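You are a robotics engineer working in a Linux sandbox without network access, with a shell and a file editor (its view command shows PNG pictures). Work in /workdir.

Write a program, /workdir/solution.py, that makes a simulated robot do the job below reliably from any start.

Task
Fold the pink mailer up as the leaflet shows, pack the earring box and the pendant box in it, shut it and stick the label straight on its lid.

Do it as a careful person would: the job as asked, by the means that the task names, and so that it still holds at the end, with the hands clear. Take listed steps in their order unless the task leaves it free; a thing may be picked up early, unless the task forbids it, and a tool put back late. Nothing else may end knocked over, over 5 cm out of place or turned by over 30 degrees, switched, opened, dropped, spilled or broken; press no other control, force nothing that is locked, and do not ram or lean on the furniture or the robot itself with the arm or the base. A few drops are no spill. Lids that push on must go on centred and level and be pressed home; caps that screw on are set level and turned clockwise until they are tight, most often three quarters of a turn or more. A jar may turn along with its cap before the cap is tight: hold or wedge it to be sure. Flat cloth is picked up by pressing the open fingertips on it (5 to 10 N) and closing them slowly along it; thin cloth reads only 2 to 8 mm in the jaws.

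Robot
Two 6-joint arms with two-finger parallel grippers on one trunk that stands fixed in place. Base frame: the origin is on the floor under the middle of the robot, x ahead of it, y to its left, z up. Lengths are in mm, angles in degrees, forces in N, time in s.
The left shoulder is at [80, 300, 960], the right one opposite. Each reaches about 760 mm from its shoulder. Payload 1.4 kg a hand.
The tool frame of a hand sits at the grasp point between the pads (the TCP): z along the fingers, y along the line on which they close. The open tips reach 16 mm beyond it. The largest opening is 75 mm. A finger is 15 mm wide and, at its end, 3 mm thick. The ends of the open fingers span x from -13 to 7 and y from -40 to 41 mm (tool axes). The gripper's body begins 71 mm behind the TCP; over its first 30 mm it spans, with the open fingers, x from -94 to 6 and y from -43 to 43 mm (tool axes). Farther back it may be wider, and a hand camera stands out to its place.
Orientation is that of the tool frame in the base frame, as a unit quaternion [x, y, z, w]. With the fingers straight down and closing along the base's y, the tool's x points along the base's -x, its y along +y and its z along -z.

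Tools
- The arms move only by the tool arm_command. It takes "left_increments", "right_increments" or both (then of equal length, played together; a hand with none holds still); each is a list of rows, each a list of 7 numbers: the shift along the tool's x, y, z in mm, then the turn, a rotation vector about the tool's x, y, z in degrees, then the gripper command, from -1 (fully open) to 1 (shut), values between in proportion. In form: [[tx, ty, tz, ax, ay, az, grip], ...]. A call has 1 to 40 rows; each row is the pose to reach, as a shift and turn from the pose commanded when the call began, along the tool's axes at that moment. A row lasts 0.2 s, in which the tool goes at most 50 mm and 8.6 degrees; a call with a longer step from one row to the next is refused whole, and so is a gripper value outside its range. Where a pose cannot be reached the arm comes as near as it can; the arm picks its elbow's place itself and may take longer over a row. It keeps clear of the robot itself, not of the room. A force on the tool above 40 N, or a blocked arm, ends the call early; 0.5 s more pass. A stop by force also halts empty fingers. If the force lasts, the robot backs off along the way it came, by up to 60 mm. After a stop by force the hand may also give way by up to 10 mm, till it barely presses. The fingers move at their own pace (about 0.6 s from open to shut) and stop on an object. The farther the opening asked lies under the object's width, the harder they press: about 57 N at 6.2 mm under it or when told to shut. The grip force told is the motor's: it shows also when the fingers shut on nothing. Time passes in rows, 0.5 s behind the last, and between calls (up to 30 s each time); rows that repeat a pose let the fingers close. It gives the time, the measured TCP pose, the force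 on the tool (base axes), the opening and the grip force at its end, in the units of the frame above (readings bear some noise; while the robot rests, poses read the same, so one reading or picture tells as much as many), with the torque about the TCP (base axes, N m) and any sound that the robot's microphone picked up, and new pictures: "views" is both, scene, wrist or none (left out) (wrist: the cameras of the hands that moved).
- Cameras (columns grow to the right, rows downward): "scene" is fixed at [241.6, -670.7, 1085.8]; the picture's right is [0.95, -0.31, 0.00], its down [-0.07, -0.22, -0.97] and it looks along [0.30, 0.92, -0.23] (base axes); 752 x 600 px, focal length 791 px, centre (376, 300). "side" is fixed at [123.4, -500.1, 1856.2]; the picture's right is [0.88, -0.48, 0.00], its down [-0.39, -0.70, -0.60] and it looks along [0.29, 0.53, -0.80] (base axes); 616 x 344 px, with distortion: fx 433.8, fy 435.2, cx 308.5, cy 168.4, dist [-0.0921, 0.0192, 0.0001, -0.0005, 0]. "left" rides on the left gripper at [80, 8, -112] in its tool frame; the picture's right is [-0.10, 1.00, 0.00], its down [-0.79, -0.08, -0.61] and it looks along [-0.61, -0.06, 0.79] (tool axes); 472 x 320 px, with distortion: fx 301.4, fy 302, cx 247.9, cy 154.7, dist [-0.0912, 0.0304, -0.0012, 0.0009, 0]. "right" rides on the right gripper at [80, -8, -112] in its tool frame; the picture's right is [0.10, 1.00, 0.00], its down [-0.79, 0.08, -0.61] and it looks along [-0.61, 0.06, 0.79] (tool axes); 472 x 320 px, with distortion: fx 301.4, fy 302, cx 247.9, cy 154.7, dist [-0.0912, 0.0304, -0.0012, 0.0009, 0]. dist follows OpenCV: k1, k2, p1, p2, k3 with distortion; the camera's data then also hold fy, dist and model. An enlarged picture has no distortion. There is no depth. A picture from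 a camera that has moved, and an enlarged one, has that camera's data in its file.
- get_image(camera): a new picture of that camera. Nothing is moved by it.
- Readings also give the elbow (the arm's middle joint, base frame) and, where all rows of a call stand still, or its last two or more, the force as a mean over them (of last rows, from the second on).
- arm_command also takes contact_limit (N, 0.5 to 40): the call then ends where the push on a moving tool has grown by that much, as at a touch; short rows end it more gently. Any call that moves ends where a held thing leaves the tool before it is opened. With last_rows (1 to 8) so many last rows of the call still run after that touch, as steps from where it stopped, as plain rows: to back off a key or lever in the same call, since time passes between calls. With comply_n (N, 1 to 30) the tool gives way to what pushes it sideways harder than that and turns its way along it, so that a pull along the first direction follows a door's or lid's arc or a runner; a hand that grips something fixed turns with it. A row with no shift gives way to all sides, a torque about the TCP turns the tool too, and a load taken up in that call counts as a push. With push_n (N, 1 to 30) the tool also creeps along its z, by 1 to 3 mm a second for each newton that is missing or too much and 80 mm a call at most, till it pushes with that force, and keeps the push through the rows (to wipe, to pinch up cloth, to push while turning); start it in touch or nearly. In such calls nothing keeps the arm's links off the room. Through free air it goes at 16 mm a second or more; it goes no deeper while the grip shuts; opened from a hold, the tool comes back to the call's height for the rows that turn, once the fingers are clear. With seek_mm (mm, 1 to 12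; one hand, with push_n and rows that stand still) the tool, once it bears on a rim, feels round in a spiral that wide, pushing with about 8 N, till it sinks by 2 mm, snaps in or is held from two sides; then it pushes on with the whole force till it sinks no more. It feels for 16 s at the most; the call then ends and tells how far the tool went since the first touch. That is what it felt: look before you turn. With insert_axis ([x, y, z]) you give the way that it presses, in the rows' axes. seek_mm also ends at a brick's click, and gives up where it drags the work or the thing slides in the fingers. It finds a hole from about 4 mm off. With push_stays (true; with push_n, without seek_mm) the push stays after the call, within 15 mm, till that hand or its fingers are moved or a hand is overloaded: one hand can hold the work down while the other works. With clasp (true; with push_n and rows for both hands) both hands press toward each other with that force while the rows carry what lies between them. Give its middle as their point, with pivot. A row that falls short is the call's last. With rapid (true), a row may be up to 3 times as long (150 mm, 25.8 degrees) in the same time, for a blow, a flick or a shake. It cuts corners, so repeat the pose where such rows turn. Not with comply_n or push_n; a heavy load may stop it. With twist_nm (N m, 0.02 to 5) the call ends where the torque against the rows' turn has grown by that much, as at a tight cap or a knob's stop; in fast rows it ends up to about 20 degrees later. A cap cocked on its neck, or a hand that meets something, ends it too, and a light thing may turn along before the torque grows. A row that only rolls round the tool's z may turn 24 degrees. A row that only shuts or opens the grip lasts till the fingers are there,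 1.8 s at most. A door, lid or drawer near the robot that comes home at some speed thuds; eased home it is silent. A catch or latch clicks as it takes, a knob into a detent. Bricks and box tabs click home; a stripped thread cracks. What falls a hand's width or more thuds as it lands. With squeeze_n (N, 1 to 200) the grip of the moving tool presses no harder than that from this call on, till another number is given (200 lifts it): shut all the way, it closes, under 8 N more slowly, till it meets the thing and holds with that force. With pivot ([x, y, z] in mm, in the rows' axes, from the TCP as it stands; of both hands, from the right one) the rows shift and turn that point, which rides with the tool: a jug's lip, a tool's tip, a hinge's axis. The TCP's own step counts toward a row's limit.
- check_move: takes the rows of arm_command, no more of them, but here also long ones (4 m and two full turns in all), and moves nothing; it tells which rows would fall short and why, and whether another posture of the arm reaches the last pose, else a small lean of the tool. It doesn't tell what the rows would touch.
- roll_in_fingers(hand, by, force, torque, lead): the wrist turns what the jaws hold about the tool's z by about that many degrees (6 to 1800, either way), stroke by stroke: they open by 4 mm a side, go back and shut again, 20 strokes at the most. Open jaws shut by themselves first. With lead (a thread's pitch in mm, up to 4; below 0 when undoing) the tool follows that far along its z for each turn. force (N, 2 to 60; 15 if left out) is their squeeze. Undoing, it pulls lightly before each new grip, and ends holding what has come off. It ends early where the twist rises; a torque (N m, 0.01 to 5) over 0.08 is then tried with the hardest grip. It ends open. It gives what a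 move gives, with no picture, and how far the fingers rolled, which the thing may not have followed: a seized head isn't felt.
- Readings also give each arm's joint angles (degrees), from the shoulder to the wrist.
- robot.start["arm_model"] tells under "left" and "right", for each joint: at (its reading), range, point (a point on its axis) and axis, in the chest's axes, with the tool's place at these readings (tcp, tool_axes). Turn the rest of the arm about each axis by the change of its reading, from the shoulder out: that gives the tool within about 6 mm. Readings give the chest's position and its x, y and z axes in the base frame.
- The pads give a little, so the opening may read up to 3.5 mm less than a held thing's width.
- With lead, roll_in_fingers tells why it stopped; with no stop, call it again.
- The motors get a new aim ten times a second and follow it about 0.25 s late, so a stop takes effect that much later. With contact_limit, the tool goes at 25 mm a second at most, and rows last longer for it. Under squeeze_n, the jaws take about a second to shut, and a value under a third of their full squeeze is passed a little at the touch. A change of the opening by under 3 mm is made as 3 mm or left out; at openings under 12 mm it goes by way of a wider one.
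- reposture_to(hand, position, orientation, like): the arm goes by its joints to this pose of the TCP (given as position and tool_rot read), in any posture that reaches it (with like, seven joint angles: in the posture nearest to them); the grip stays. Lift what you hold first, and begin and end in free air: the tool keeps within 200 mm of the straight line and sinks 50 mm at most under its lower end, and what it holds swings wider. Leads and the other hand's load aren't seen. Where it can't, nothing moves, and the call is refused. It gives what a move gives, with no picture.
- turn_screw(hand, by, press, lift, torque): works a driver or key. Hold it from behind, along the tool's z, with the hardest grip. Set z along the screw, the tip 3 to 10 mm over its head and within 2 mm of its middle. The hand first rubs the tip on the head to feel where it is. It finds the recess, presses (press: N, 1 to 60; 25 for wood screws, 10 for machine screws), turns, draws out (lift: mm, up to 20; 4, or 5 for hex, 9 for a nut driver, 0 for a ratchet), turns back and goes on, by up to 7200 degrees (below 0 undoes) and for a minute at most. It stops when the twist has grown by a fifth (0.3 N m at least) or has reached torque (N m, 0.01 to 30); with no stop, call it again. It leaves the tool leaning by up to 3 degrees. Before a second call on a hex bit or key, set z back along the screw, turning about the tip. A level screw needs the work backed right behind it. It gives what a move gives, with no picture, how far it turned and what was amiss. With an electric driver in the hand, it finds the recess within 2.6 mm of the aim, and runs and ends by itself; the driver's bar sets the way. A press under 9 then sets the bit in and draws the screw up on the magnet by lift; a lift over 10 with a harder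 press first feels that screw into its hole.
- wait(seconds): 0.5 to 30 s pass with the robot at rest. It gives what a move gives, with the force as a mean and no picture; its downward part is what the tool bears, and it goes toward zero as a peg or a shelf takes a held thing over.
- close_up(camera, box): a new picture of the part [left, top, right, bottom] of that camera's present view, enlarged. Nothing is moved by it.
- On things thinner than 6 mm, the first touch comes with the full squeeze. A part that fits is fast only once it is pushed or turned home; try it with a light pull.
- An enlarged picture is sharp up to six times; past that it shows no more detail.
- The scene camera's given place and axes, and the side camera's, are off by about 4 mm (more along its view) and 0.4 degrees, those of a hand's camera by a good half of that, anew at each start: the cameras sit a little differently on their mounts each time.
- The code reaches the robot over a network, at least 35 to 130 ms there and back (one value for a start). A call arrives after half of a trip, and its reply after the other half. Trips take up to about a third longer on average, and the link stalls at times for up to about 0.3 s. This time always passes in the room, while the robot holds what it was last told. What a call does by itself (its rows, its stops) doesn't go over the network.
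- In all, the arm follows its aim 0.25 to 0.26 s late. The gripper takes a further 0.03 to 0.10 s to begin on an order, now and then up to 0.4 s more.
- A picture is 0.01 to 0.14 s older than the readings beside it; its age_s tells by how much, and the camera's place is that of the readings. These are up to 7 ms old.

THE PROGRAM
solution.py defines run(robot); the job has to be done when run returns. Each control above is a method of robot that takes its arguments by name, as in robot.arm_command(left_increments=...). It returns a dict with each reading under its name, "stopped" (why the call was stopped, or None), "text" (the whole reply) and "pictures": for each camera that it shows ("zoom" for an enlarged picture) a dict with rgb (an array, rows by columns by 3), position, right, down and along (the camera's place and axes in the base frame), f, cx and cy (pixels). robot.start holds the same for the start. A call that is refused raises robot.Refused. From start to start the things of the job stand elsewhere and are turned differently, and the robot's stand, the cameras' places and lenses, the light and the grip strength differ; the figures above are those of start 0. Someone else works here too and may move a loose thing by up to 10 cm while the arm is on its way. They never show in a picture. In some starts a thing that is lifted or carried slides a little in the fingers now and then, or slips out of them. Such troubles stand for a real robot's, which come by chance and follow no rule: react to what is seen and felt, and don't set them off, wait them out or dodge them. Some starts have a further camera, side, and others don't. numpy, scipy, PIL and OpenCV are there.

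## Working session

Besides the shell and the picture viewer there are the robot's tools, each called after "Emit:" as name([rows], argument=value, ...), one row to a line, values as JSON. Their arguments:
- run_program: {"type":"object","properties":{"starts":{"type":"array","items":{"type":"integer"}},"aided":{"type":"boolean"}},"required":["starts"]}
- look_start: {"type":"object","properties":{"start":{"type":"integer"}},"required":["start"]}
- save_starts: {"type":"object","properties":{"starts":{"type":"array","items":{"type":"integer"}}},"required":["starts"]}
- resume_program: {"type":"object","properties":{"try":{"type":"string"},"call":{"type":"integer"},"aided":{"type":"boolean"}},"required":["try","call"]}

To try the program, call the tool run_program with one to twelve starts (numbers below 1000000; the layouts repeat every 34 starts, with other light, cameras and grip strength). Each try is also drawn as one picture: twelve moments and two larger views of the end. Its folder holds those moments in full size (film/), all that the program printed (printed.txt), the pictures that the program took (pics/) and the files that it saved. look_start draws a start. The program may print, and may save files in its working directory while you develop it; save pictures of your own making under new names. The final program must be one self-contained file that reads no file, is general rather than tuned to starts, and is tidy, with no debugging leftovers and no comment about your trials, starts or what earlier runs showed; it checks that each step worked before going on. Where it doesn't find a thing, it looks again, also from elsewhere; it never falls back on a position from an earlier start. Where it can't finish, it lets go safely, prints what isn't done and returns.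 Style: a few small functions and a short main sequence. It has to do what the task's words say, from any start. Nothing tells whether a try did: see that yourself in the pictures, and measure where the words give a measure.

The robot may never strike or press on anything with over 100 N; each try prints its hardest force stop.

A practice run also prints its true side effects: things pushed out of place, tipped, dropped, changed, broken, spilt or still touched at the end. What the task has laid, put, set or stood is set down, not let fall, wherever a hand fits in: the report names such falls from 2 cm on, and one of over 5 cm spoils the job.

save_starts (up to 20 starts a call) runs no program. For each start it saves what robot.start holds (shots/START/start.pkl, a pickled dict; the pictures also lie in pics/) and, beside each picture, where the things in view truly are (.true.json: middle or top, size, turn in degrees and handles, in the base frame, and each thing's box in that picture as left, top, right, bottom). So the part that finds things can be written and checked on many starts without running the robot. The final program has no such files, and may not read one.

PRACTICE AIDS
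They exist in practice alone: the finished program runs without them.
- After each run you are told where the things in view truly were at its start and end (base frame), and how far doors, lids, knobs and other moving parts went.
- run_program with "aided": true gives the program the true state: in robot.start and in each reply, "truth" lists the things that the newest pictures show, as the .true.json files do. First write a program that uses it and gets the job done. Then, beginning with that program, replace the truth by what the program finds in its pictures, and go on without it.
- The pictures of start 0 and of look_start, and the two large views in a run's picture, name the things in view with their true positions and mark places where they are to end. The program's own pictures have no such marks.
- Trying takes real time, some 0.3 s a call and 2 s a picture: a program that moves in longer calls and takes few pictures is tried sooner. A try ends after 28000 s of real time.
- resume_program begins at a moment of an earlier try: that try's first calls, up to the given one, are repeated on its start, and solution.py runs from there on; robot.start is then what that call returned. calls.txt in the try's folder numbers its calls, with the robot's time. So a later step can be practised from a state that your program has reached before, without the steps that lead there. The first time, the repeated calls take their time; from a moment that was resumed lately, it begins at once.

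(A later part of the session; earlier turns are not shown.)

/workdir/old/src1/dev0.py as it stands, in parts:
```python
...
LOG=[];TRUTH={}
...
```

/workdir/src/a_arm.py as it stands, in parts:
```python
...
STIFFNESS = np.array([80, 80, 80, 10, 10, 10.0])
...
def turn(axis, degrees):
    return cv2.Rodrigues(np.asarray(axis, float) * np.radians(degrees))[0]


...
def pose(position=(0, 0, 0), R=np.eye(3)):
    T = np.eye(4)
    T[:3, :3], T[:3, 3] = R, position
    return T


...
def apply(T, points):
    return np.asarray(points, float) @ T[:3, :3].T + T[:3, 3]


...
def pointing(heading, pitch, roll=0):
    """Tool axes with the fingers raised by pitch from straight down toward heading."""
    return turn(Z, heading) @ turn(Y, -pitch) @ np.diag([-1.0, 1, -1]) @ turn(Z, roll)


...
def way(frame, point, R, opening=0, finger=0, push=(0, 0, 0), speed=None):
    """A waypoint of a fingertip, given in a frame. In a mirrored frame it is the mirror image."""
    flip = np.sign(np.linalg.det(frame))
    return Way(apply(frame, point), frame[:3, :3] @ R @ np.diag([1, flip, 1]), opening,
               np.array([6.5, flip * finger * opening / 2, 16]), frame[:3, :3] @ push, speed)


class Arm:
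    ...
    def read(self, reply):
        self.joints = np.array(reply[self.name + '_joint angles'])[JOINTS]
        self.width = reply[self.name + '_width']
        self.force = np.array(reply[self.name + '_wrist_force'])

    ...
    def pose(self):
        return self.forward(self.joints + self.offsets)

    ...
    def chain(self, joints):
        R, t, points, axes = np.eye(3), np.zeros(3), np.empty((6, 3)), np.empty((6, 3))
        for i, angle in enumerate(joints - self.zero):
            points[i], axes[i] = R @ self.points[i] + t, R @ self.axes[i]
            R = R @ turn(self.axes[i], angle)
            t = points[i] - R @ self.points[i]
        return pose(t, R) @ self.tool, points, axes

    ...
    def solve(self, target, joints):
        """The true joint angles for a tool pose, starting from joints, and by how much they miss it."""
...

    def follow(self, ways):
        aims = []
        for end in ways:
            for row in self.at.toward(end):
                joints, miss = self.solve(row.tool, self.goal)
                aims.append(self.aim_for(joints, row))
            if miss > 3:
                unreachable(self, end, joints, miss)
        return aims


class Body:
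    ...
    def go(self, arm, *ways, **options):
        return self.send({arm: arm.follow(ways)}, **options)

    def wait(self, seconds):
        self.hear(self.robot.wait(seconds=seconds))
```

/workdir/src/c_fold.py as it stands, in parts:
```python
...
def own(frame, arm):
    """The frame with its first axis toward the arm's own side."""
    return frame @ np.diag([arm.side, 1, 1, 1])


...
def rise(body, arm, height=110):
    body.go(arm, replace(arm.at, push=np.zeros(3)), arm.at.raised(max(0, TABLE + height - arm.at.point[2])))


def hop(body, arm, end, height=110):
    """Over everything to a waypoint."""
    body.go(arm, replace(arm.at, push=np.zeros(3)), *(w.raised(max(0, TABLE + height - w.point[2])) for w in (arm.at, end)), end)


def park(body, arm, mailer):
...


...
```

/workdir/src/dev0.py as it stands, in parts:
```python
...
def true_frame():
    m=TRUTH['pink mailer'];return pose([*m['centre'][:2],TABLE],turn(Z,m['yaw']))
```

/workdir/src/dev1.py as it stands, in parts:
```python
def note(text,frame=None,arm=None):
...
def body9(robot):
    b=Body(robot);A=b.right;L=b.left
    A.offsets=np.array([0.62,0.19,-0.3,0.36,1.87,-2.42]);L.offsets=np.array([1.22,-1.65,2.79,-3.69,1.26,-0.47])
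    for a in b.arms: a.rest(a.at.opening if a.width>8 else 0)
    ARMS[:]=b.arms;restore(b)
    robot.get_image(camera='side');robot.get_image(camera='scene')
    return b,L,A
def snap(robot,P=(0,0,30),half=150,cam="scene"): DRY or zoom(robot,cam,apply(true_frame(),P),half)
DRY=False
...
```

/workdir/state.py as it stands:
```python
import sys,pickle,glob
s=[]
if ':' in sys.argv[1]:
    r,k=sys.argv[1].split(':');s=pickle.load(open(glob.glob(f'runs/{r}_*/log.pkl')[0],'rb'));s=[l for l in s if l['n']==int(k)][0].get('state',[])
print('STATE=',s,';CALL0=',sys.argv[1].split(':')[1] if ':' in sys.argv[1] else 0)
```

```bash
cd /workdir && cat src/c_fold.py && cat e12.py && cat src/dev0.py src/dev1.py && cat mk.sh last.sh
```

```text
INNER, OUTER = 1, -1


def own(frame, arm):
    """The frame with its first axis toward the arm's own side."""
    return frame @ np.diag([arm.side, 1, 1, 1])


def ahead(pitch=30, lean=0):
    return turn(Y, lean) @ pointing(90, pitch)


def spoke(angle):
    return np.array([np.cos(np.radians(angle)), 0, np.sin(np.radians(angle))])


def rise(body, arm, height=110):
    body.go(arm, replace(arm.at, push=np.zeros(3)), arm.at.raised(max(0, TABLE + height - arm.at.point[2])))


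def hop(body, arm, end, height=110):
    """Over everything to a waypoint."""
    body.go(arm, replace(arm.at, push=np.zeros(3)), *(w.raised(max(0, TABLE + height - w.point[2])) for w in (arm.at, end)), end)


def park(body, arm, mailer):
    hop(body, arm, way(own(mailer, arm), (235, -15, 110), ahead(40, 22)))


def hold(body, arm, frame, u, v, R=pointing(140, 30), opening=0, force=15):
    hop(body, arm, way(frame, (u, v, 12), R, opening))
    body.go(arm, way(frame, (u, v, 1), R, opening, speed=2.5), way(frame, (u, v, 1), R, opening, push=-force * Z, speed=3))


def carried(grip, motion, **changes):
    return replace(grip, point=apply(motion, grip.point), R=motion[:3, :3] @ grip.R, **changes)


def short_of(grip, up, back):
    return replace(grip, point=grip.point + up * Z - back * grip.R[:, 2], push=np.zeros(3), speed=None)


def pinch(body, arm, grip, up=45, back=25):
    """Takes a standing wall between the fingers and shuts them on it."""
    hop(body, arm, short_of(grip, up, back))
    body.go(arm, grip, *[replace(grip, opening=0, speed=4)] * 4)
    note('pinched %.1f' % arm.width)
    return 0.5 < arm.width < 9


def let_go(body, arm, up=55, back=25, opening=32):
    body.go(arm, replace(arm.at, push=np.zeros(3)), *[replace(arm.at, opening=opening, push=np.zeros(3), speed=4)] * 2)
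    body.go(arm, short_of(arm.at, up, back))


def carry(body, arm, mailer, goal):
    grip = arm.at.raised(1.5)
    body.go(arm, *(carried(grip, between(mailer, goal, t) @ inverse(mailer), speed=10) for t in np.linspace(0, 1, 6)))


def pry(body, arm, hinge, radius):
    """Lifts a flat flap by the friction of a fingertip on its edge. The flap lies along the first axis of hinge."""
    R = ahead(22, -12)
    hop(body, arm, way(hinge, (radius + 11, 0, 10), R))
    body.go(arm, way(hinge, (radius + 10, 0, 2), R, speed=3), way(hinge, (radius + 8, 0, -1), R, push=-3 * Z, speed=2.5),
            *[way(hinge, (radius - 2, 0, -1), R, push=(-5.5, 0, -3), speed=2)] * 2)
    t = apply(np.linalg.inv(hinge), arm.fingertip).round(1)
    body.go(arm, way(hinge, (radius - 2, 0, -1), R, push=(-3.5, 0, -3), speed=2),
            *(way(hinge, radius * spoke(a), ahead(22, min(-12, -4 - 0.65 * a)), push=-3.5 * spoke(a) + (a > 3) * spoke(a + 90), speed=3)
              for a in range(3, 40, 9)))
    note('pried %s' % t, hinge, arm)
    body.go(arm, way(hinge, (radius + 18) * spoke(33), R, speed=6))


def crease(body, arm, hinge, radius, seconds, effort, pitch=30):
    """Takes a lifted flap by its edge, turns it right over and presses it flat."""
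    R = ahead(pitch, 2)
    body.go(arm, way(hinge, (radius + 22) * spoke(25), R), way(hinge, (radius + 14, 0, 8), R), way(hinge, (radius + 11, 0, 2), R, speed=2.5),
            way(hinge, (radius - 2, 0, 2), R, push=-2.5 * X, speed=3))
    note('under', hinge, arm)
    body.go(arm, *(way(hinge, radius * spoke(a) - 10 * spoke(max(a, 90)), ahead(pitch, a / 8), speed=4 + a / 40,
                       push=-np.clip(5 - a / 15, 0, 2.5) * spoke(a) + (0.5 + effort * a / 160) * spoke(a + 90)) for a in range(16, 161, 12)))
    note('swept', hinge, arm)
    R = ahead(pitch, 20)
    body.go(arm, way(hinge, (14 - radius, 0, 4), R, push=-6 * Z, speed=3))
    body.wait(seconds)
    body.go(arm, *(way(hinge, (radius - 8) * spoke(a), R, speed=8) for a in (150, 120, 90)), way(hinge, (radius + 10) * spoke(65), R, speed=8))
    note('creased', hinge, arm)


def pinch_fold(body, arm, hinge, start, pitch):
    """Leads a flap round its upright hinge with one finger and pinches it flat. It turns from the first axis to the second."""
    def at(x, y, opening, speed=8):
        return way(hinge, (x, y, 0), pointing(180, pitch), opening, finger=-1, speed=speed)
    hop(body, arm, at(*start, 0, None))
    body.go(arm, at(32, -21, 0), at(35, 6, 20), at(22, 26, 40), at(2, 33, 46), at(-16, 29, 40))
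    note('round', hinge, arm)
    body.go(arm, at(-24, 15, 22), *[at(-26, 0, 0)] * 3)
    note('flat %.1f' % arm.width, hinge, arm)
    body.go(arm, at(-22, 21, 26), at(-3, 31, 42), at(22, 26, 50))
    rise(body, arm)
    note('free', hinge, arm)


def back_ear(frame, angle, pitch, point, opening, lean=0, **more):
    return way(frame, np.array([77.5, 51, 1]) + turn(X, angle) @ (0, *point), ahead(pitch, lean), opening, **more)


def raise_back(body, first, second, frame):
    for arm, point, angles, pitch in ((first, (25, 14), (0, 48), 8), (second, (16, 24), (48, 92), -42)):
        side = own(frame, arm)
        pinch(body, arm, back_ear(side, angles[0], pitch + angles[0], point, 34))
        if arm is second:
            let_go(body, first)
            park(body, first, frame)
        body.go(arm, *(back_ear(side, a, pitch + a, point, 0, speed=5) for a in np.linspace(*angles, 5)[1:]))
        note('back up', side, arm)


def tilt(body, arm, frame, angle, force=0):
    """Rocks the pinched mailer about its bottom edge on the arm's side."""
    edge = pose(apply(own(frame, arm), (81, 0, 0)))
    body.go(arm, carried(arm.at, edge @ pose(R=turn(frame[:3, 1], angle * arm.side)) @ inverse(edge), push=-force * Z, speed=3))


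def roll_side(body, arm, holder, mailer):
    frame = own(mailer, arm)

    def at(u, z, lean, opening, speed=6, **more):
        return way(frame, (80.8 + u, 0, z), ahead(40, lean), opening, INNER, speed=speed, **more)
    hop(body, arm, at(138, 8, 22, 0, None))
    tilt(body, holder, mailer, 8, 3)
    note('tilted')
    body.go(arm, at(108, 8, 22, 0))
    tilt(body, holder, mailer, -8, 9)
    body.go(arm, at(104, 14, 22, 0), at(90, 43, 22, 0), at(56, 77, 22, 0), at(13, 92, 22, 25), at(-30, 85, 22, 50),
            at(-45, 62, 20, 52), at(-39, 38, 15, 46))
    note('roll', frame, arm)
    let_go(body, holder)
    park(body, holder, mailer)
    note('alone', frame, arm)
    body.go(arm, at(-33, 22, 5, 40), at(-24, 12, 0, 30, 4), at(-24, 12, 0, 30), at(-3, 14, 0, 7, 3), *[at(-2.4, 14, 0, 0)] * 4)
    note('pinched %.1f' % arm.width, frame, arm)
    body.go(arm, *[at(-2.4, 14, 0, 0)] * 3, at(-2.4, 8, 0, 0, 1, push=-6 * Z), squeeze_n=2)
    note('seated %.1f' % arm.width, frame, arm)
    body.go(arm, *[at(-2.4, 8, 0, 0)] * 3, squeeze_n=200)


def lid_frame(mailer, angle=0):
    """The lid's hinge, with the third axis along the lid and the second out of its outer face."""
    return mailer @ pose((0, 51, 0.75), turn(X, -8)) @ pose((0, 0, 58.4), turn(X, angle))


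def tuck_frame(mailer, lid, angle):
    return lid_frame(mailer, lid) @ pose((0, 0, 99.6), turn(X, angle))


def fold_wing(body, arm, holder, mailer):
    hinge = lid_frame(own(mailer, arm), 8) @ pose((72.5, 0, 62)) @ np.diag([1, -1, 1, 1])
    hop(body, arm, way(hinge, (90, -25, 0), pointing(180, 55)))
    pinch(body, holder, way(lid_frame(own(mailer, holder), 8), (42, 0, 83), pointing(180, 53), 60), 5, 95)
    pinch_fold(body, arm, hinge, (70, -25), 55)
    let_go(body, holder, 5, 95)


def bend_tuck(body, arm, mailer):
    def at(lid, angle, opening=0, **more):
        return way(tuck_frame(own(mailer, arm), lid, angle), (48, 0, 22), pointing(180, 75), opening, **more)
    pinch(body, arm, at(3, 0, 60), 5, 60)
    body.go(arm, *(replace(at(-a / 14, a, speed=4), push=-Z) for a in range(14, 85, 14)))
    note('tuck bent')
    body.go(arm, at(0, 65), at(0, 42))
    let_go(body, arm, 0, 45)
    note('tuck free')


def shut_lid(body, arm, brace, mailer):
    frame = own(mailer, arm)

    def on_tuck(lid, angle, speed=5):
        point = apply(tuck_frame(np.eye(4), lid, angle), (0, 3, 41))
        return way(frame, point, turn(X, 12 + lid * 0.2) @ pointing(180, 40), speed=speed)

    def on_lid(angle, above, **more):
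        return way(frame, apply(lid_frame(np.eye(4), angle), (0, above, 85)), turn(X, 15) @ pointing(180, 40), **more)
    hop(body, arm, on_tuck(-5, 25, None), 220)
    body.go(arm, on_tuck(0, 40), on_tuck(14, 45), on_tuck(28, 49), on_tuck(42, 52))
    note('tucked', frame, arm)
    R = turn(X, -25) @ pointing(180, 45)
    hop(body, brace, way(own(mailer, brace), (130, 85, 30), R))
    body.go(brace, way(own(mailer, brace), (0, 80, 28), R), way(own(mailer, brace), (0, 58, 28), R, speed=4))
    note('braced', frame, brace)
    for step in ((50, 64), (53, 82), (56, 102), (64, 103), (73, 103)):
        body.go(arm, on_tuck(*step))
        note('down', frame, arm)
    body.go(arm, replace(arm.at, point=apply(frame, (0, -60, 80))), replace(arm.at, point=apply(frame, (0, -55, 125))), on_lid(62, 12))
    note('off', frame, arm)
    body.go(arm, on_lid(72, 1, speed=4), on_lid(85, 1, speed=4, push=-2 * Z), on_lid(98, 1, speed=4, push=-6 * Z))
    note('shut', frame, arm)
    body.wait(5)
    rise(body, arm)
    note('left', frame, arm)


def move_box(body, arm, source, mailer, place, pitch, height=85):
    def at(frame, height, opening, **more):
        return way(frame, (0, 2, height), ahead(pitch), opening, **more)
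    goal = mailer @ place
    hop(body, arm, at(source, 35, 75))
    body.go(arm, at(source, 8, 75, speed=5), at(source, 3, 75, speed=2.5), *[at(source, 3, 0, speed=8)] * 3, squeeze_n=25)
    note('gripped %.1f' % arm.width, source, arm)
    hop(body, arm, at(mailer @ pose((-170, -15, 0)) @ place, height, 0), height)
    body.go(arm, at(mailer @ pose((0, -12, 0)) @ place, height, 0), at(goal, 70, 0), at(goal, 20, 0, speed=5))
    body.go(arm, at(goal, 4, 0, speed=2.5, push=-2 * Z), *[at(goal, 4, arm.width + 10, speed=20)] * 4)
    note('set', goal, arm)
    rise(body, arm)
def main(robot):
    b,L,A=body9(robot);S=lambda a:own(true_frame(),a);M=true_frame
    def n(t,arm):
        if DRY: return
        robot.get_image(camera='side');l=LOG[-1];l['truth']=list(TRUTH.values())
        T=S(arm)@pose((0,51,.75),turn(X,TRUTH['back wall']['now']-90))@pose((0,0,58.4),turn(X,TRUTH['lid']['now']))@pose((0,0,99.6),turn(X,TRUTH['tuck flap']['now']))
        note(str(t),T,arm)
    fa,fl=S(A),S(L)
    park(b,L,M())
    g=A.at;H=lid_frame(fa,8)
    def tilted(a,F): return carried(g,H@pose((0,-min(a/4,8),0),turn(X,a))@inverse(H),push=-F*Z,speed=4)
    b.go(A,*(tilted(a,3) for a in(0,12,24,36,48)));n('tilted',A);b.wait(3)
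    b.go(A,tilted(33,2),tilted(17,0));let_go(b,A,5,85);park(b,A,M());n('free',A)
    fa,fl=S(A),S(L)
    def at(v,z,lean,**k): return way(fl,(0,v,z),turn(X,lean)@pointing(180,45),**{'speed':4,**k})
    hop(b,L,way(fl,(110,65,150),turn(X,-5)@pointing(180,55)));b.go(L,way(fl,(0,55,148),turn(X,-5)@pointing(180,55)))
    for s in((36,142,-5),(18,128,0),(2,110,5),(-6,88,10),(-8,62,15)):
        b.go(L,at(*s));n(s,L)
    R=turn(X,-8)@pointing(180,45)
    hop(b,A,way(fa,(130,85,80),R));b.go(A,way(fa,(0,85,45),R),way(fa,(0,64,43),R,speed=4));n('braced',L)
    b.go(L,at(-8,100,15,speed=6),at(-8,160,15,speed=6),at(-30,185,15,speed=None));n('up',L)
    for s in((-45,160,15),(-68,128,15),(-82,95,18),(-88,60,20),(-80,38,28),(-66,30,35),(-60,45,35),(-54,65,35),(-46,86,35),(-37,87,35),(-41,72,35),(-43,60,35)):
        b.go(L,at(*s));n(s,L)
        if s[1] in(30,87): snap(robot)
    b.go(L,at(-52,68,35),at(-58,85,30),at(-52,125,20,speed=None),at(-20,120,15,speed=None));n('off',L)
    b.go(L,at(-24,90,15),at(-28,59,15,push=-6*Z));n('shut',L)
    rise(b,L);n('left',L);b.go(A,way(fa,(0,85,45),R),way(fa,(130,85,100),R));park(b,A,M());park(b,L,M());n('end',L);b.wait(20);n('end',L);snap(robot)
import pickle
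np.set_printoptions(precision=2,suppress=True,linewidth=200)
ARMS=[];LOG=[];TRUTH={}
class Spy:
    def __init__(s,r):
        s.r=r;s.start=r.start;s.Refused=r.Refused;s.n=CALL0;s.note('start',{},r.start)
    def note(s,name,kw,r):
        for t in r.get('truth',[]): TRUTH[t['name'].replace('pink mailer ','')]=t
        LOG.append(dict(r,call=name,kw=kw,n=s.n,state=[[np.asarray(x).tolist() for x in(a.aim,a.trend,a.goal,a.offsets,a.at.point,a.at.R,a.at.opening,a.at.tip,a.at.push)] for a in ARMS]))
        for k in r:
            if 'out of reach' in k: print('SHORT',s.n,k[:5],r[k])
            if not k.startswith(('left_','right_','chest','time_s','text','stopped','pictures','truth','taken','arm_model','stops so','left hand out','right hand out','left joints','right joints')) and 'times;' not in k: print('!!',s.n,k,r[k])
        if r.get('stopped'): print('STOPPED',s.n,r['stopped'])
    def __getattr__(s,name):
        def f(**kw):
            r=getattr(s.r,name)(**kw);s.n+=1;s.note(name,kw,r);return r
        return f
DOWN=np.diag([-1.,1,-1])
def ori(yaw,pitch=0,roll=0):
    return turn(Z,yaw)@turn(Y,-pitch)@DOWN@turn(Z,roll)
def zoom(robot,cam,P,half):
    p=[l['pictures'][cam] for l in LOG if cam in l.get('pictures',{})][-1];d=np.array(P)-p['position'];z=d@p['along'];H,W=p['rgb'].shape[:2]
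    u,v=p['cx']+p['f']*d@p['right']/z,p['cy']+p['f']*d@p['down']/z;w=half*p['f']/z
    return robot.close_up(camera=cam,box=[int(max(0,u-w)),int(max(0,v-w*H/W)),int(min(W,u+w)),int(min(H,v+w*H/W))])
def run(robot):
    robot=Spy(robot)
    try: main(robot)
    finally: pickle.dump(LOG,open('log.pkl','wb'))
SHORT={'front wall':'F','back wall':'B','lid':'Lid','tuck flap':'Tk','left front ear':'lFE','right front ear':'rFE','left back ear':'lBE','right back ear':'rBE','left outer wall':'lO','left wall top':'lT','left inner wall':'lI','right outer wall':'rO','right wall top':'rT','right inner wall':'rI','left lid wing':'lW','right lid wing':'rW'}
def ang(l=None):
    l=l or LOG[-1]
    T={t['name'].replace('pink mailer ',''):t for t in l.get('truth',[])}
    m=T.get('pink mailer')
    return (f"M{m['centre'][0]:.0f},{m['centre'][1]:.0f},{m['centre'][2]:.0f},{m['yaw']:.0f},{m['tilt']:.0f} " if m else '')+' '.join(f"{s}{T[n]['now']:.0f}" for n,s in SHORT.items() if n in T and abs(T[n]["now"])>1.6)
def true_frame():
    m=TRUTH['pink mailer'];return pose([*m['centre'][:2],TABLE],turn(Z,m['yaw']))
def note(text,frame=None,arm=None):
    print(LOG[-1]['n'],text,'' if arm is None else apply(np.linalg.inv(frame),arm.fingertip).round().astype(int),brief(),*[l for l in LOG[-1].get('text','').split('\n') if 'sound' in l or 'click' in l])
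def body9(robot):
    b=Body(robot);A=b.right;L=b.left
    A.offsets=np.array([0.62,0.19,-0.3,0.36,1.87,-2.42]);L.offsets=np.array([1.22,-1.65,2.79,-3.69,1.26,-0.47])
    for a in b.arms: a.rest(a.at.opening if a.width>8 else 0)
    ARMS[:]=b.arms;restore(b)
    robot.get_image(camera='side');robot.get_image(camera='scene')
    return b,L,A
def snap(robot,P=(0,0,30),half=150,cam="scene"): DRY or zoom(robot,cam,apply(true_frame(),P),half)
DRY=False
def moved(x,y,yaw):
    if DRY: TRUTH['pink mailer']=dict(TRUTH['pink mailer'],centre=[x,y,741],yaw=yaw)
def need(name,least):
    assert DRY or TRUTH[name]['now']>least,name
def unreachable(arm,end,joints,miss):
    print('unreachable',arm.name,end.point.round(),joints.round(),round(miss))
    assert DRY or miss<15
def restore(b):
    for a,s in zip(b.arms,STATE):
        s=[np.array(x) for x in s];a.aim,a.trend,a.goal,a.offsets=s[:4];a.at=Way(s[4],s[5],float(s[6]),s[7],s[8])
def thing(n): t=TRUTH[n];return pose([*t['centre'][:2],TABLE],turn(Z,t['yaw']))
def facing(T,step,heading): return max((T@pose(R=turn(Z,a)) for a in range(0,360,step)),key=lambda F:F[:3,1]@turn(Z,heading)@X)
def inside(): print({n:apply(inverse(true_frame()),TRUTH[n+' box']['centre']).round() for n in('earring','pendant')})
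LAST=set()
def brief():
    a=ang().split();o=[x for x in a if x not in LAST];pre=lambda x:x.rstrip('0123456789,-');keep={x for x in LAST if pre(x) not in map(pre,a)};LAST.clear();LAST.update(keep,a);return ' '.join(o)
f=$1; shift; python state.py $1 > v/state.py; cat src/a_arm.py src/c_fold.py src/dev0.py src/dev1.py v/state.py $f > solution.py; python dry.py "$@" > v/dry.txt 2>&1; grep -i -B3 "Error" v/dry.txt | tail -8; grep -E "unreach|TIGHT" v/dry.txt | head -30
R=$(ls -d /workdir/runs/* | tail -1); date +%T; echo $R; head -c -1900 $R/printed.txt
```

Emit:
resume_program(try="048_start9", call=155, aided=true)

```text
start 9: the program ran to its end; ended at 598 s after 67 calls; force stops 0; side effects: none; picture: runs/052_start9/film.png
truly, at the start (base frame, mm): pink mailer middle [398.0, 17.0, 741.0], turned -76.0 degrees; earring box middle [448.0, 272.0, 749.0], turned 8.0 degrees; pink mailer inside top [402.0, 18.0, 742.0], turned -76.0 degrees; pendant box middle [369.0, 354.0, 749.0], turned 118.0 degrees; label middle [578.0, -217.0, 802.0], turned -81.0 degrees; black clay slug middle [435.0, -420.0, 747.0], turned -90.0 degrees; white clay slug middle [435.0, -485.0, 747.0], turned -90.0 degrees; pink mailer left inner wall middle [355.0, 183.0, 741.0], turned to -0.0 degrees (shut 90.0, open 0.0); pink mailer left front ear middle [297.0, 95.0, 741.0], turned to -0.0 degrees (shut 90.0, open 0.0); pink mailer left wall top middle [363.0, 154.0, 741.0], turned to -0.0 degrees (shut 90.0, open 0.0); pink mailer left outer wall middle [370.0, 124.0, 741.0], turned to -0.0 degrees (shut 90.0, open 0.0); purple clay slug middle [505.0, -425.0, 747.0], turned -90.0 degrees; pink clay slug middle [505.0, -490.0, 747.0], turned -90.0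 degrees; pink mailer left back ear middle [449.0, 134.0, 741.0], turned to 0.0 degrees (shut 90.0, open 0.0); pink mailer front wall middle [321.0, -3.0, 741.0], turned to 0.0 degrees (shut 90.0, open 0.0); daisy clay bead middle [435.0, 370.0, 748.0], turned -90.0 degrees
truly, at the end (base frame, mm): earring box middle [355.0, 28.0, 751.0], turned -103.0 degrees; pendant box middle [354.0, -32.0, 751.0], turned 77.0 degrees; label middle [578.0, -217.0, 802.0], turned -81.0 degrees; pink mailer right wall top middle [352.0, -96.0, 799.0], turned to 82.2 degrees (shut 90.0, open 0.0); pink mailer right lid wing middle [358.0, -91.0, 813.0], turned to 90.8 degrees (shut 90.0, open 0.0); pink mailer left wall top middle [387.0, 57.0, 799.0], turned to 83.1 degrees (shut 90.0, open 0.0); pink mailer left lid wing middle [391.0, 49.0, 813.0], turned to 91.8 degrees (shut 90.0, open 0.0); pink mailer right outer wall middle [351.0, -99.0, 770.0], turned to 89.5 degrees (shut 90.0, open 0.0); pink mailer left outer wall middle [388.0, 59.0, 770.0], turned to 89.5 degrees (shut 90.0, open 0.0); pink mailer right back ear middle [383.0, -103.0, 771.0], turned to 89.6 degrees (shut 90.0, open 0.0); daisy clay bead middle [435.0, 370.0, 748.0], turned -90.0 degrees; pink mailer left back ear middle [419.0, 49.0, 771.0], turned to 89.7 degrees (shut 90.0, open 0.0); white clay bead middle [505.0, 370.0, 745.0], turned -90.0 degrees; pink mailer tuck flap middle [331.0, -11.0, 877.0], turned to -1.2 degrees (shut 90.0, open 0.0); pink mailer lid middle [388.0, -24.0, 829.0], turned to 59.0 degrees (shut 90.0, open 0.0); black clay slug middle [435.0, -420.0, 747.0], turned -90.0 degrees
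truly, parts that move: pink mailer left inner wall turns from 90 (shut) to 0 (open) degrees: -0 at the start, -0 to 96.9 on the way, 96.1 at the end; pink mailer left front ear turns from 90 (shut) to 0 (open) degrees: -0 at the start, -0 to -0 on the way, -0 at the end; pink mailer left wall top turns from 90 (shut) to 0 (open) degrees: -0 at the start, -0 to 83.1 on the way, 83.1 at the end; pink mailer left outer wall turns from 90 (shut) to 0 (open) degrees: -0 at the start, -0 to 89.6 on the way, 89.5 at the end; pink mailer left back ear turns from 90 (shut) to 0 (open) degrees: 0 at the start, 0 to 89.7 on the way, 89.7 at the end; pink mailer front wall turns from 90 (shut) to 0 (open) degrees: 0 at the start, 0 to 90.2 on the way, 90.2 at the end; pink mailer left lid wing turns from 90 (shut) to 0 (open) degrees: 0.3 at the start, 0.3 to 172 on the way, 91.8 at the end; pink mailer right lid wing turns from 90 (shut) to 0 (open) degrees: 0.1 at the start, 0.1 to 172.1 on the way, 90.8 at the end
160 tilted [ 40  -1 -17] M384,-6,741,-82,0 F89 B91 Lid48 rFE89 lBE90 rBE90 lO90 lT83 lI97 rO90 rT82 rI97 lW92 rW91
166 free [235 -55 -30] M380,-6,741,-82,0 B83 Lid25 lBE89 rBE89 lI96
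170 (36, 142, -5) [  0   6 -12] 
172 (18, 128, 0) [  2   1 -18] M379,-8,741,-82,0 Lid35
174 (2, 110, 5) [  1   0 -27] M380,-9,741,-83,0 B89 Lid42
176 (-6, 88, 10) [  1  -1 -37] B91 Lid53 lBE90
178 (-8, 62, 15) [ -1  -1 -48] Lid75
181 braced [ -1   0 -48] Lid76 rBE90
183 up [ 3 17 52] M376,-9,741,-82,0 B83 Lid46 lBE89 rBE89
185 (-45, 160, 15) [ 2  0 41] Lid51 lBE90
187 (-68, 128, 15) [ 1 -1 38] Lid66
189 (-82, 95, 18) [ 2  0 36] B87 Lid76 lBE89
191 (-88, 60, 20) [ 2  1 36] B88 Lid92
193 (-80, 38, 28) [ -1 -15  53] M395,-1,763,-79,26 Lid91 Tk6
195 (-66, 30, 35) [-11 -14  49] M399,0,765,-79,28 Tk12
198 (-60, 45, 35) [-6 -9 35] F88 Tk3
200 (-54, 65, 35) [-4 -8 27] Lid83
202 (-46, 86, 35) [ -4 -10  21] Lid71
204 (-37, 87, 35) [-4 -7 13] Lid73
207 (-41, 72, 35) [-1 -2 16] Lid84
209 (-43, 60, 35) [-2  0 17] Lid90
211 off [ 7  3 -9] M367,-18,741,-103,0 B83 Lid56 lBE90
213 shut [ 10   1 -21] M370,-21,741,-103,0 F90 Lid97 Tk-7
215 left [ 7  1 -8] M369,-21,741,-103,0 Lid63
219 end [234   0 -11] M369,-20,741,-103,0 Lid62 rBE90
221 end [236   2 -11]
```

```bash
cd /workdir && . ./last.sh; ls $R/pics | tail -30; ls $R/film
```

```text
08:54:55
/workdir/runs/052_start9
243_side.json
243_side.png
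244_zoom.json
244_zoom.png
246_side.json
246_side.png
248_side.json
248_side.png
250_side.json
250_side.png
252_side.json
252_side.png
253_zoom.json
253_zoom.png
255_side.json
255_side.png
258_side.json
258_side.png
260_side.json
260_side.png
262_side.json
262_side.png
264_side.json
264_side.png
268_side.json
268_side.png
271_side.json
271_side.png
272_zoom.json
272_zoom.png
00_340s.png
01_362s.png
02_382s.png
03_403s.png
04_428s.png
05_456s.png
06_467s.png
07_495s.png
08_522s.png
09_550s.png
10_598s.png
11_598s.png
```

View /workdir/runs/052_start9/film.png

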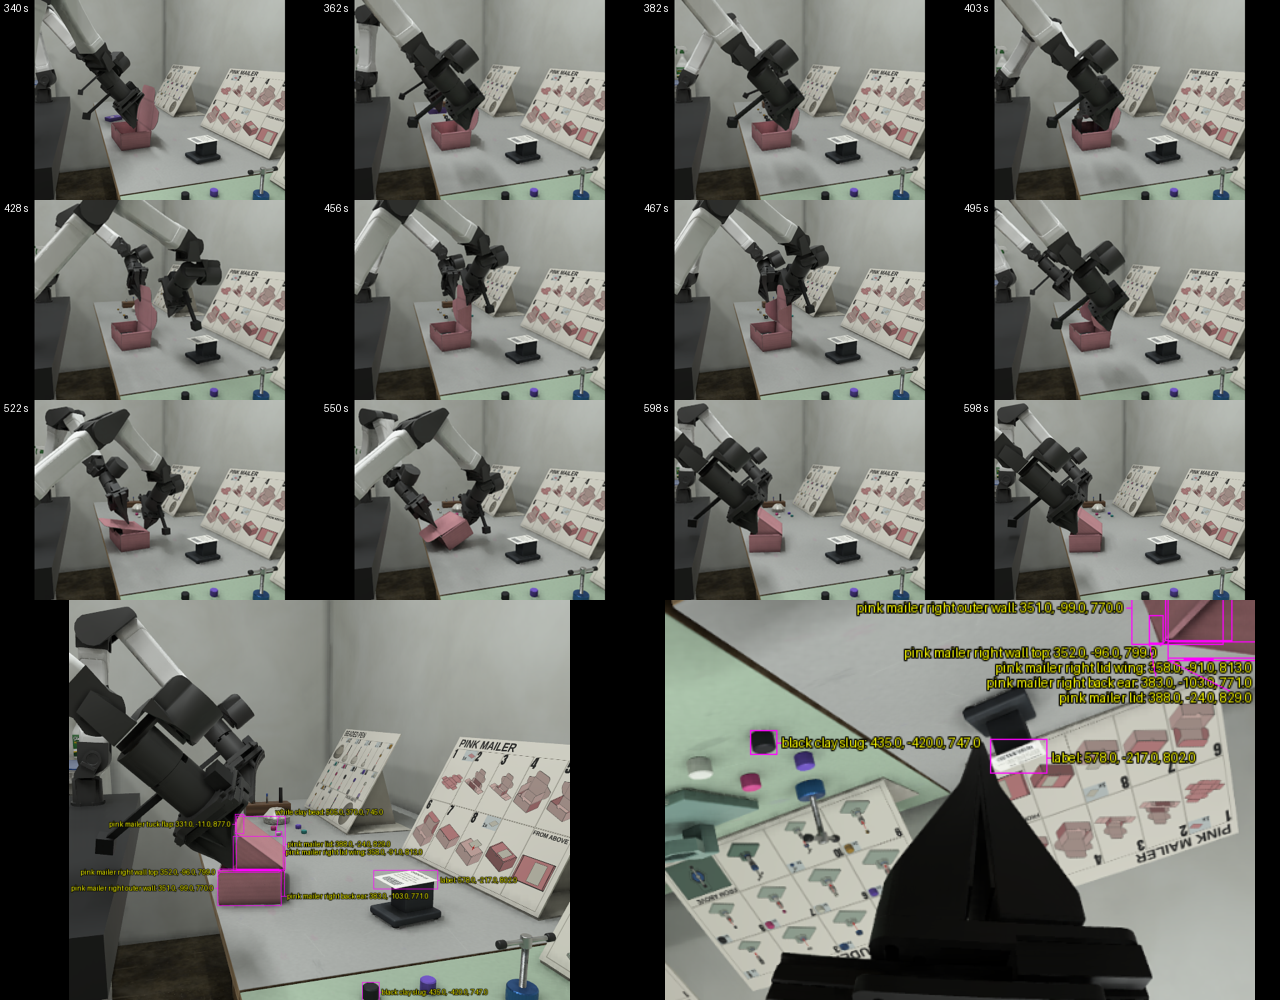

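```bash
cd /workdir && cat > e13.py <<'E'
def main(robot):
    b,L,A=body9(robot);S=lambda a:own(true_frame(),a);M=true_frame
    def n(t,arm):
        if DRY: return
        robot.get_image(camera='side');l=LOG[-1];l['truth']=list(TRUTH.values())
        T=S(arm)@pose((0,51,.75),turn(X,TRUTH['back wall']['now']-90))@pose((0,0,58.4),turn(X,TRUTH['lid']['now']))
        note(str(t)+str(apply(np.linalg.inv(T),A.fingertip).round().astype(int)[1:]),T@pose((0,0,99.6),turn(X,TRUTH['tuck flap']['now'])),arm)
    fa,fl=S(A),S(L)
    def at(v,z,lean,**k): return way(fl,(0,v,z),turn(X,lean)@pointing(180,45),**{'speed':4,**k})
    b.go(L,at(-20,58,15))
    R=turn(X,-12)@pointing(180,45)
    hop(b,A,way(fa,(130,60,100),R));b.go(A,way(fa,(0,42,78),R),way(fa,(0,41,61),R,speed=3),way(fa,(0,41,60),R,speed=3,push=(0,-1,-8)));n('held',L)
    for s in((-55,61,15),(-87,61,18),(-83,48,25),(-71,39,32),(-65,46,35),(-54,63,35),(-47,82,35),(-37,88,35),(-40,72,35),(-42,58,35)):
        b.go(L,at(*s));n(s,L)
        if s[1] in(39,88,58): snap(robot)
    b.go(L,at(-52,68,35),at(-58,85,30),at(-52,125,20,speed=None),at(-20,120,15,speed=None));n('off',L)
    b.go(L,at(-24,90,15),at(-28,59,15,push=-6*Z));n('shut',L)
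    rise(b,L);n('left',L);park(b,A,M());park(b,L,M());n('end',L);b.wait(20);n('end',L);snap(robot)
E
sed -n 175,180p runs/052_start9/calls.txt | cut -c1-100; sh mk.sh e13.py 052:177
```

```text
175 510.2 s arm_command
176 510.3 s get_image
177 512.3 s arm_command
178 512.3 s get_image
179 518.3 s arm_command
180 522.3 s arm_command
TIGHT r:main510 armsCmd 32
TIGHT l:main514 armsCmd 32
TIGHT l:main516/park/hop platCmd 21
```

Emit:
resume_program(try="052_start9", call=177, aided=true)

```text
start 9: the program ran to its end; ended at 586 s after 41 calls; force stops 0; side effects: none; picture: runs/053_start9/film.png
truly, at the start (base frame, mm): pink mailer middle [398.0, 17.0, 741.0], turned -76.0 degrees; earring box middle [448.0, 272.0, 749.0], turned 8.0 degrees; pink mailer inside top [402.0, 18.0, 742.0], turned -76.0 degrees; pendant box middle [369.0, 354.0, 749.0], turned 118.0 degrees; label middle [578.0, -217.0, 802.0], turned -81.0 degrees; black clay slug middle [435.0, -420.0, 747.0], turned -90.0 degrees; white clay slug middle [435.0, -485.0, 747.0], turned -90.0 degrees; pink mailer left inner wall middle [355.0, 183.0, 741.0], turned to -0.0 degrees (shut 90.0, open 0.0); pink mailer left front ear middle [297.0, 95.0, 741.0], turned to -0.0 degrees (shut 90.0, open 0.0); pink mailer left wall top middle [363.0, 154.0, 741.0], turned to -0.0 degrees (shut 90.0, open 0.0); pink mailer left outer wall middle [370.0, 124.0, 741.0], turned to -0.0 degrees (shut 90.0, open 0.0); purple clay slug middle [505.0, -425.0, 747.0], turned -90.0 degrees; pink clay slug middle [505.0, -490.0, 747.0], turned -90.0 degrees; pink mailer left back ear middle [449.0, 134.0, 741.0], turned to 0.0 degrees (shut 90.0, open 0.0); pink mailer front wall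 middle [321.0, -3.0, 741.0], turned to 0.0 degrees (shut 90.0, open 0.0); daisy clay bead middle [435.0, 370.0, 748.0], turned -90.0 degrees
truly, at the end (base frame, mm): pink mailer middle [380.0, -9.0, 741.0], turned -82.0 degrees; earring box middle [377.0, 32.0, 751.0], turned -83.0 degrees; pendant box middle [380.0, -25.0, 751.0], turned 97.0 degrees; label middle [578.0, -217.0, 802.0], turned -81.0 degrees; pink mailer left wall top middle [369.0, 69.0, 799.0], turned to 82.9 degrees (shut 90.0, open 0.0); pink mailer left lid wing middle [376.0, 63.0, 815.0], turned to 91.8 degrees (shut 90.0, open 0.0); pink mailer right wall top middle [391.0, -87.0, 799.0], turned to 82.3 degrees (shut 90.0, open 0.0); pink mailer right lid wing middle [396.0, -80.0, 815.0], turned to 90.8 degrees (shut 90.0, open 0.0); pink mailer right outer wall middle [392.0, -89.0, 770.0], turned to 89.6 degrees (shut 90.0, open 0.0); pink mailer left outer wall middle [369.0, 71.0, 770.0], turned to 89.6 degrees (shut 90.0, open 0.0); pink mailer right front ear middle [364.0, -91.0, 768.0], turned to 89.5 degrees (shut 90.0, open 0.0); pink mailer left inner wall middle [369.0, 66.0, 771.0], turned to 96.3 degrees (shut 90.0, open 0.0); pink mailer right inner wall middle [391.0, -84.0, 771.0], turned to 96.9 degrees (shut 90.0, open 0.0); pink mailer right back ear middle [423.0, -82.0, 771.0], turned to 89.5 degrees (shut 90.0, open 0.0); pink mailer left back ear middle [401.0, 73.0, 771.0], turned to 89.5 degrees (shut 90.0, open 0.0); black clay slug middle [435.0, -420.0, 747.0], turned -90.0 degrees
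truly, parts that move: pink mailer left inner wall turns from 90 (shut) to 0 (open) degrees: -0 at the start, -0 to 96.9 on the way, 96.3 at the end; pink mailer left front ear turns from 90 (shut) to 0 (open) degrees: -0 at the start, -0 to -0 on the way, -0 at the end; pink mailer left wall top turns from 90 (shut) to 0 (open) degrees: -0 at the start, -0 to 82.9 on the way, 82.9 at the end; pink mailer left outer wall turns from 90 (shut) to 0 (open) degrees: -0 at the start, -0 to 89.6 on the way, 89.6 at the end; pink mailer left back ear turns from 90 (shut) to 0 (open) degrees: 0 at the start, 0 to 89.7 on the way, 89.5 at the end; pink mailer front wall turns from 90 (shut) to 0 (open) degrees: 0 at the start, 0 to 91.3 on the way, 91.3 at the end; pink mailer left lid wing turns from 90 (shut) to 0 (open) degrees: 92 at the start, 91.8 to 92 on the way, 91.8 at the end; pink mailer tuck flap turns from 90 (shut) to 0 (open) degrees: 0.3 at the start, -2.7 to 10 on the way, -1.2 at the end
183 held[-2  8] [ -4   0 -34] M380,-9,741,-83,0 F89 B91 Lid84 rFE89 lBE90 lO90 lT83 lI96 rT82 rI97 lW92 rW91
185 (-55, 61, 15)[-1  9] [-2  1  5] Lid88 rO90
187 (-87, 61, 18)[-2  9] [ 0  1 36] 
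189 (-83, 48, 25)[-2 10] [-9  2 30] Tk10
191 (-71, 39, 32)[-2 10] [-17   2  14] Tk8
194 (-65, 46, 35)[-2 10] [-12   3  10] Tk4
196 (-54, 63, 35)[-2 10] [-4  7  4] 
198 (-47, 82, 35)[-2 10] [-3 24 -3] 
200 (-37, 88, 35)[-2 10] [ -2  30 -14] 
203 (-40, 72, 35)[-2 10] [  0  10 -10] 
205 (-42, 58, 35)[-2 10] [ -3   2 -10] 
208 off[-1 10] [  1  61 -29] 
210 shut[-1 16] [ 13  -1 -14] M383,-12,741,-81,0 F91 B89 Lid91 Tk-3
212 left[-2 16] [  6  51 -16] M383,-13,741,-81,0 B88
215 end[14 84] [230   8  -8] M380,-9,741,-82,0 B83 Lid66 rFE90
217 end[13 85] [230   8  -8]
```

```bash
cd /workdir && python - <<'E'
s=open('src/a_arm.py').read()
s=s.replace('''    def follow(self, ways):
''','''    def missing_push(self):
        """The further push that would bring the fingertip to its waypoint, were its load to stay the same."""
        _, points, axes = self.chain(self.goal)
        levers = np.cross(axes, self.at.point - points)
        return np.linalg.solve(levers.T / STIFFNESS @ levers / 1000, self.at.point - self.fingertip)

    def follow(self, ways):
''')
s=s.replace('''    def wait(self, seconds):
''','''    def insist(self, arm, end, most=18):
        """Goes to a waypoint against a springy load, with as much push as that takes."""
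        push = arm.at.push
        for _ in range(5):
            self.go(arm, replace(end, push=push))
            if np.linalg.norm(arm.fingertip - end.point) < 3:
                return True
            push = push + 1.2 * arm.missing_push()
            push = push / max(1, np.linalg.norm(push) / most)
        return False

    def wait(self, seconds):
''')
open('src/a_arm.py','w').write(s)
s=open('e13.py').read()
s=s.replace("push=(0,-1,-8)","push=(0,-1,-14)").replace("(0,41,6","(0,44,6")
s=s.replace("b.go(L,at(*s));n(s,L)","(b.go if s[1]==61 else b.insist)(L,at(*s));n(str(s[:2])+str((fl[:3,:3].T@L.at.push).round()),L)")
s=s.replace("(-87,61,18),(-83,48,25),(-71,39,32),(-65,46,35),(-54,63,35),(-47,82,35),(-37,88,35),(-40,72,35),(-42,58,35)","(-92,61,18),(-91,50,22),(-85,40,27),(-73,34,32),(-65,43,35),(-54,60,35),(-47,78,35),(-37,85,35),(-39,72,35),(-41,60,35)").replace("(39,88,58)","(34,85,60)")
s=s.replace("b.go(L,at(-52,68,35),at(-58,85,30)","b.go(L,at(-54,68,35),at(-58,85,30)")
open('e13.py','w').write(s)
E
sh mk.sh e13.py 052:177; cat dry.py; cat e9.py
```

```text
TIGHT r:main527 armsCmd 35
TIGHT l:main531 armsCmd 29
TIGHT l:main532 armsCmd 32
TIGHT l:main533/rise armsCmd 34
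TIGHT r:main533/park/hop armsCmd 35
TIGHT l:main533/park/hop platCmd 21
import pickle,sys,json,glob,traceback,numpy as np,shape
src=open('solution.py').read().replace("pickle.dump(LOG,open('log.pkl','wb'))","pass");G={'__name__':'__main__'};exec(compile(src,'solution.py','exec'),G)
class Fake:
    Refused=RuntimeError
    def __init__(s,n):
        if ':' in n:
            r,k=n.split(':');L=pickle.load(open(glob.glob(f'runs/{r}_*/log.pkl')[0],'rb'));s.start=dict(L[0]);T=[]
            for l in [l for l in L if l["n"]<=int(k)]: T+=l.get('truth',[]);s.start.update({a:b for a,b in l.items() if a!='pictures'})
            s.start['truth']=T
        else:
            s.start=pickle.load(open(f'shots/{n}/start.pkl','rb'));s.start['truth']=sum([json.load(open(f'shots/{n}/pics/000_{c}.true.json'))['things'] for c in('scene','left','right','side')],[])
        s.r=dict(s.start,truth=[])
    def __getattr__(s,n): return lambda **k:dict(s.r)
W={};ARMS={};aim_for=G['Arm'].aim_for
def hooked(a,q,row):
    r=aim_for(a,q,row);ARMS[a.name]=a;a.k=getattr(a,'k',0)+1
    a.S=[shape.spheres(a,j,row.opening) for j in(q,r[:6]+a.offsets)]
    where=a.name[0]+':'+'/'.join(f'{f.name}' +(str(f.lineno) if f.name=='main' else '') for f in traceback.extract_stack() if f.filename=='solution.py' and f.name not in('run','go','follow'))
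    o=ARMS.get('left' if a.name=='right' else 'right')
    v=[shape.gap(a.S[i],o.S[i]) if o else 999 for i in(0,1)]+[shape.platform(S[:-24]) for S in a.S]+[(a.S[0][shape.NF:,2]-a.S[0][shape.NF:,3]).min()-740,min((q-a.low).min(),(a.high-q).min())]
    W[where]=np.minimum(W.get(where,999),v);return r
def send(b,aims,**k):
    for a in aims: a.joints=a.goal-a.offsets;a.width=a.at.opening
    return True
G['Arm'].aim_for=hooked;G['Body'].send=send;G['Body'].hear=lambda *a:0;G['Body'].reply=Fake(sys.argv[1]).r
G['TRUTH'].update({n:{'now':50} for n in G['SHORT']});G['DRY']=True;G['note']=lambda *a:0
for a in sys.argv[2:]: exec(a,G)
G['run'](Fake(sys.argv[1]))
for k,v in W.items():
    bad=[f'{n} {x:.0f}' for n,x,m in zip(('arms','armsCmd','plat','platCmd','table','joint'),v,(20,35,20,25,15,2.5)) if x<m]
    if bad: print('TIGHT',k,*bad)
def main(robot):
    b,L,A=body9(robot);S=lambda a:own(true_frame(),a)
    def park(a,v=0): hop(b,a,way(S(a),(210,v,120),ahead(30,0)))
    def lift(arm,H,r,name):
        for k in range(3):
            pry(b,arm,S(arm)@H,r);robot.get_image(camera=arm.name)
            if TRUTH[name]['now']>7 or DRY: break
        need(name,7)
    def back(arm,other):
        park(arm,40);hold(b,other,S(other),50,36,pointing(155,42))
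        H=pose((78.4,70,0));lift(arm,H,47.1,arm.name+' back ear');crease(b,arm,S(arm)@H,47.1,.5,.7)
    if CALL0<22:
      back(A,L);park(L)
      pinch(b,A,back_ear(S(A),0,20,(22,10),34));carry(b,A,true_frame(),pose((425,20,TABLE),turn(Z,-90)));let_go(b,A);moved(425,20,-90);note('carried')
      park(A,-60)
    if CALL0<36:
      H=pose((52,-51,0),turn(Z,-90))@np.diag([1,-1,1,1])
      hold(b,L,S(L),-5,27,turn(X,-30)@pointing(160,38));lift(A,H,57.3,'front wall')
      crease(b,A,S(A)@H,57.3,4,2);need('front wall',80)
    for arm,other in((A,L),(L,A)):
        hop(b,arm,way(S(arm),(100,-80,110),pointing(180,45)));pinch(b,other,way(S(other),(50,-50,40),pointing(180,45),34))
        pinch_fold(b,arm,S(arm)@pose((78.4,-51,25)),(14,-44),45);let_go(b,other)
    back(L,A);park(A)
    pinch(b,L,back_ear(S(L),0,20,(22,10),34));carry(b,L,true_frame(),pose((385,0,TABLE),turn(Z,-90)));let_go(b,L);moved(385,0,-90)
    snap(robot);robot.get_image(camera='side');note('ready')
    for n in('left front','left back','right front','right back'): need(n+' ear',80)
    raise_back(b,L,A,true_frame());snap(robot);need('back wall',75)
    roll_side(b,L,A,true_frame());snap(robot)
```

Emit:
resume_program(try="052_start9", call=177, aided=true)

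```text
start 9: the program crashed; ended at 525 s after 6 calls; force stops 0; side effects: mailer lid is still touched; picture: runs/054_start9/film.png
truly, at the start (base frame, mm): pink mailer middle [398.0, 17.0, 741.0], turned -76.0 degrees; earring box middle [448.0, 272.0, 749.0], turned 8.0 degrees; pink mailer inside top [402.0, 18.0, 742.0], turned -76.0 degrees; pendant box middle [369.0, 354.0, 749.0], turned 118.0 degrees; label middle [578.0, -217.0, 802.0], turned -81.0 degrees; black clay slug middle [435.0, -420.0, 747.0], turned -90.0 degrees; white clay slug middle [435.0, -485.0, 747.0], turned -90.0 degrees; pink mailer left inner wall middle [355.0, 183.0, 741.0], turned to -0.0 degrees (shut 90.0, open 0.0); pink mailer left front ear middle [297.0, 95.0, 741.0], turned to -0.0 degrees (shut 90.0, open 0.0); pink mailer left wall top middle [363.0, 154.0, 741.0], turned to -0.0 degrees (shut 90.0, open 0.0); pink mailer left outer wall middle [370.0, 124.0, 741.0], turned to -0.0 degrees (shut 90.0, open 0.0); purple clay slug middle [505.0, -425.0, 747.0], turned -90.0 degrees; pink clay slug middle [505.0, -490.0, 747.0], turned -90.0 degrees; pink mailer left back ear middle [449.0, 134.0, 741.0], turned to 0.0 degrees (shut 90.0, open 0.0); pink mailer front wall middle [321.0, -3.0, 741.0], turned to 0.0 degrees (shut 90.0, open 0.0); daisy clay bead middle [435.0, 370.0, 748.0], turned -90.0 degrees
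truly, at the end (base frame, mm): earring box middle [376.0, 32.0, 751.0], turned -83.0 degrees; label middle [578.0, -217.0, 802.0], turned -81.0 degrees; pink mailer lid middle [379.0, -9.0, 803.0], turned to 84.5 degrees (shut 90.0, open 0.0); pink mailer back wall middle [429.0, -2.0, 770.0], turned to 91.3 degrees (shut 90.0, open 0.0); pink mailer tuck flap middle [305.0, -19.0, 808.0], turned to -0.5 degrees (shut 90.0, open 0.0); pink mailer front wall middle [328.0, -16.0, 770.0], turned to 88.9 degrees (shut 90.0, open 0.0); pink mailer left lid wing middle [368.0, 62.0, 781.0], turned to 91.9 degrees (shut 90.0, open 0.0); pink mailer left wall top middle [369.0, 69.0, 799.0], turned to 82.9 degrees (shut 90.0, open 0.0); pink mailer right lid wing middle [386.0, -81.0, 781.0], turned to 90.9 degrees (shut 90.0, open 0.0); pink mailer right wall top middle [390.0, -87.0, 799.0], turned to 82.4 degrees (shut 90.0, open 0.0); pink mailer left outer wall middle [369.0, 71.0, 770.0], turned to 89.6 degrees (shut 90.0, open 0.0); pink mailer right inner wall middle [389.0, -84.0, 771.0], turned to 96.9 degrees (shut 90.0, open 0.0); pink mailer right outer wall middle [390.0, -89.0, 770.0], turned to 89.6 degrees (shut 90.0, open 0.0); label stand middle [580.0, -217.0, 771.0], turned -81.0 degrees; daisy clay bead middle [435.0, 370.0, 748.0], turned -90.0 degrees; white clay bead middle [505.0, 370.0, 745.0], turned -90.0 degrees
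truly, parts that move: pink mailer left inner wall turns from 90 (shut) to 0 (open) degrees: -0 at the start, -0 to 96.4 on the way, 96.4 at the end; pink mailer left front ear turns from 90 (shut) to 0 (open) degrees: -0 at the start, -0 to -0 on the way, -0 at the end; pink mailer left wall top turns from 90 (shut) to 0 (open) degrees: -0 at the start, -0 to 82.9 on the way, 82.9 at the end; pink mailer left outer wall turns from 90 (shut) to 0 (open) degrees: -0 at the start, -0 to 89.6 on the way, 89.6 at the end; pink mailer left back ear turns from 90 (shut) to 0 (open) degrees: 0 at the start, 0 to 0 on the way, 0 at the end; pink mailer front wall turns from 90 (shut) to 0 (open) degrees: 0 at the start, 0 to 88.9 on the way, 88.9 at the end; pink mailer lid turns from 90 (shut) to 0 (open) degrees: 75.4 at the start, 75.4 to 84.5 on the way, 84.5 at the end; pink mailer tuck flap turns from 90 (shut) to 0 (open) degrees: -0.5 at the start, -0.5 to -0.5 on the way, -0.5 at the end
Traceback (most recent call last):
  File "solution.py", line 478, in run
    try: main(robot)
         ~~~~^^^^^^^
  File "solution.py", line 527, in main
    hop(b,A,way(fa,(130,60,100),R));b.go(A,way(fa,(0,42,78),R),way(fa,(0,44,61),R,speed=3),way(fa,(0,44,60),R,speed=3,push=(0,-1,-14)));n('held',L)
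                                                                                                                                        ~^^^^^^^^^^
  File "solution.py", line 521, in n
    T=S(arm)@pose((0,51,.75),turn(X,TRUTH['back wall']['now']-90))@pose((0,0,58.4),turn(X,TRUTH['lid']['now']))
                                    ~~~~~^^^^^^^^^^^^^
KeyError: 'back wall'
```

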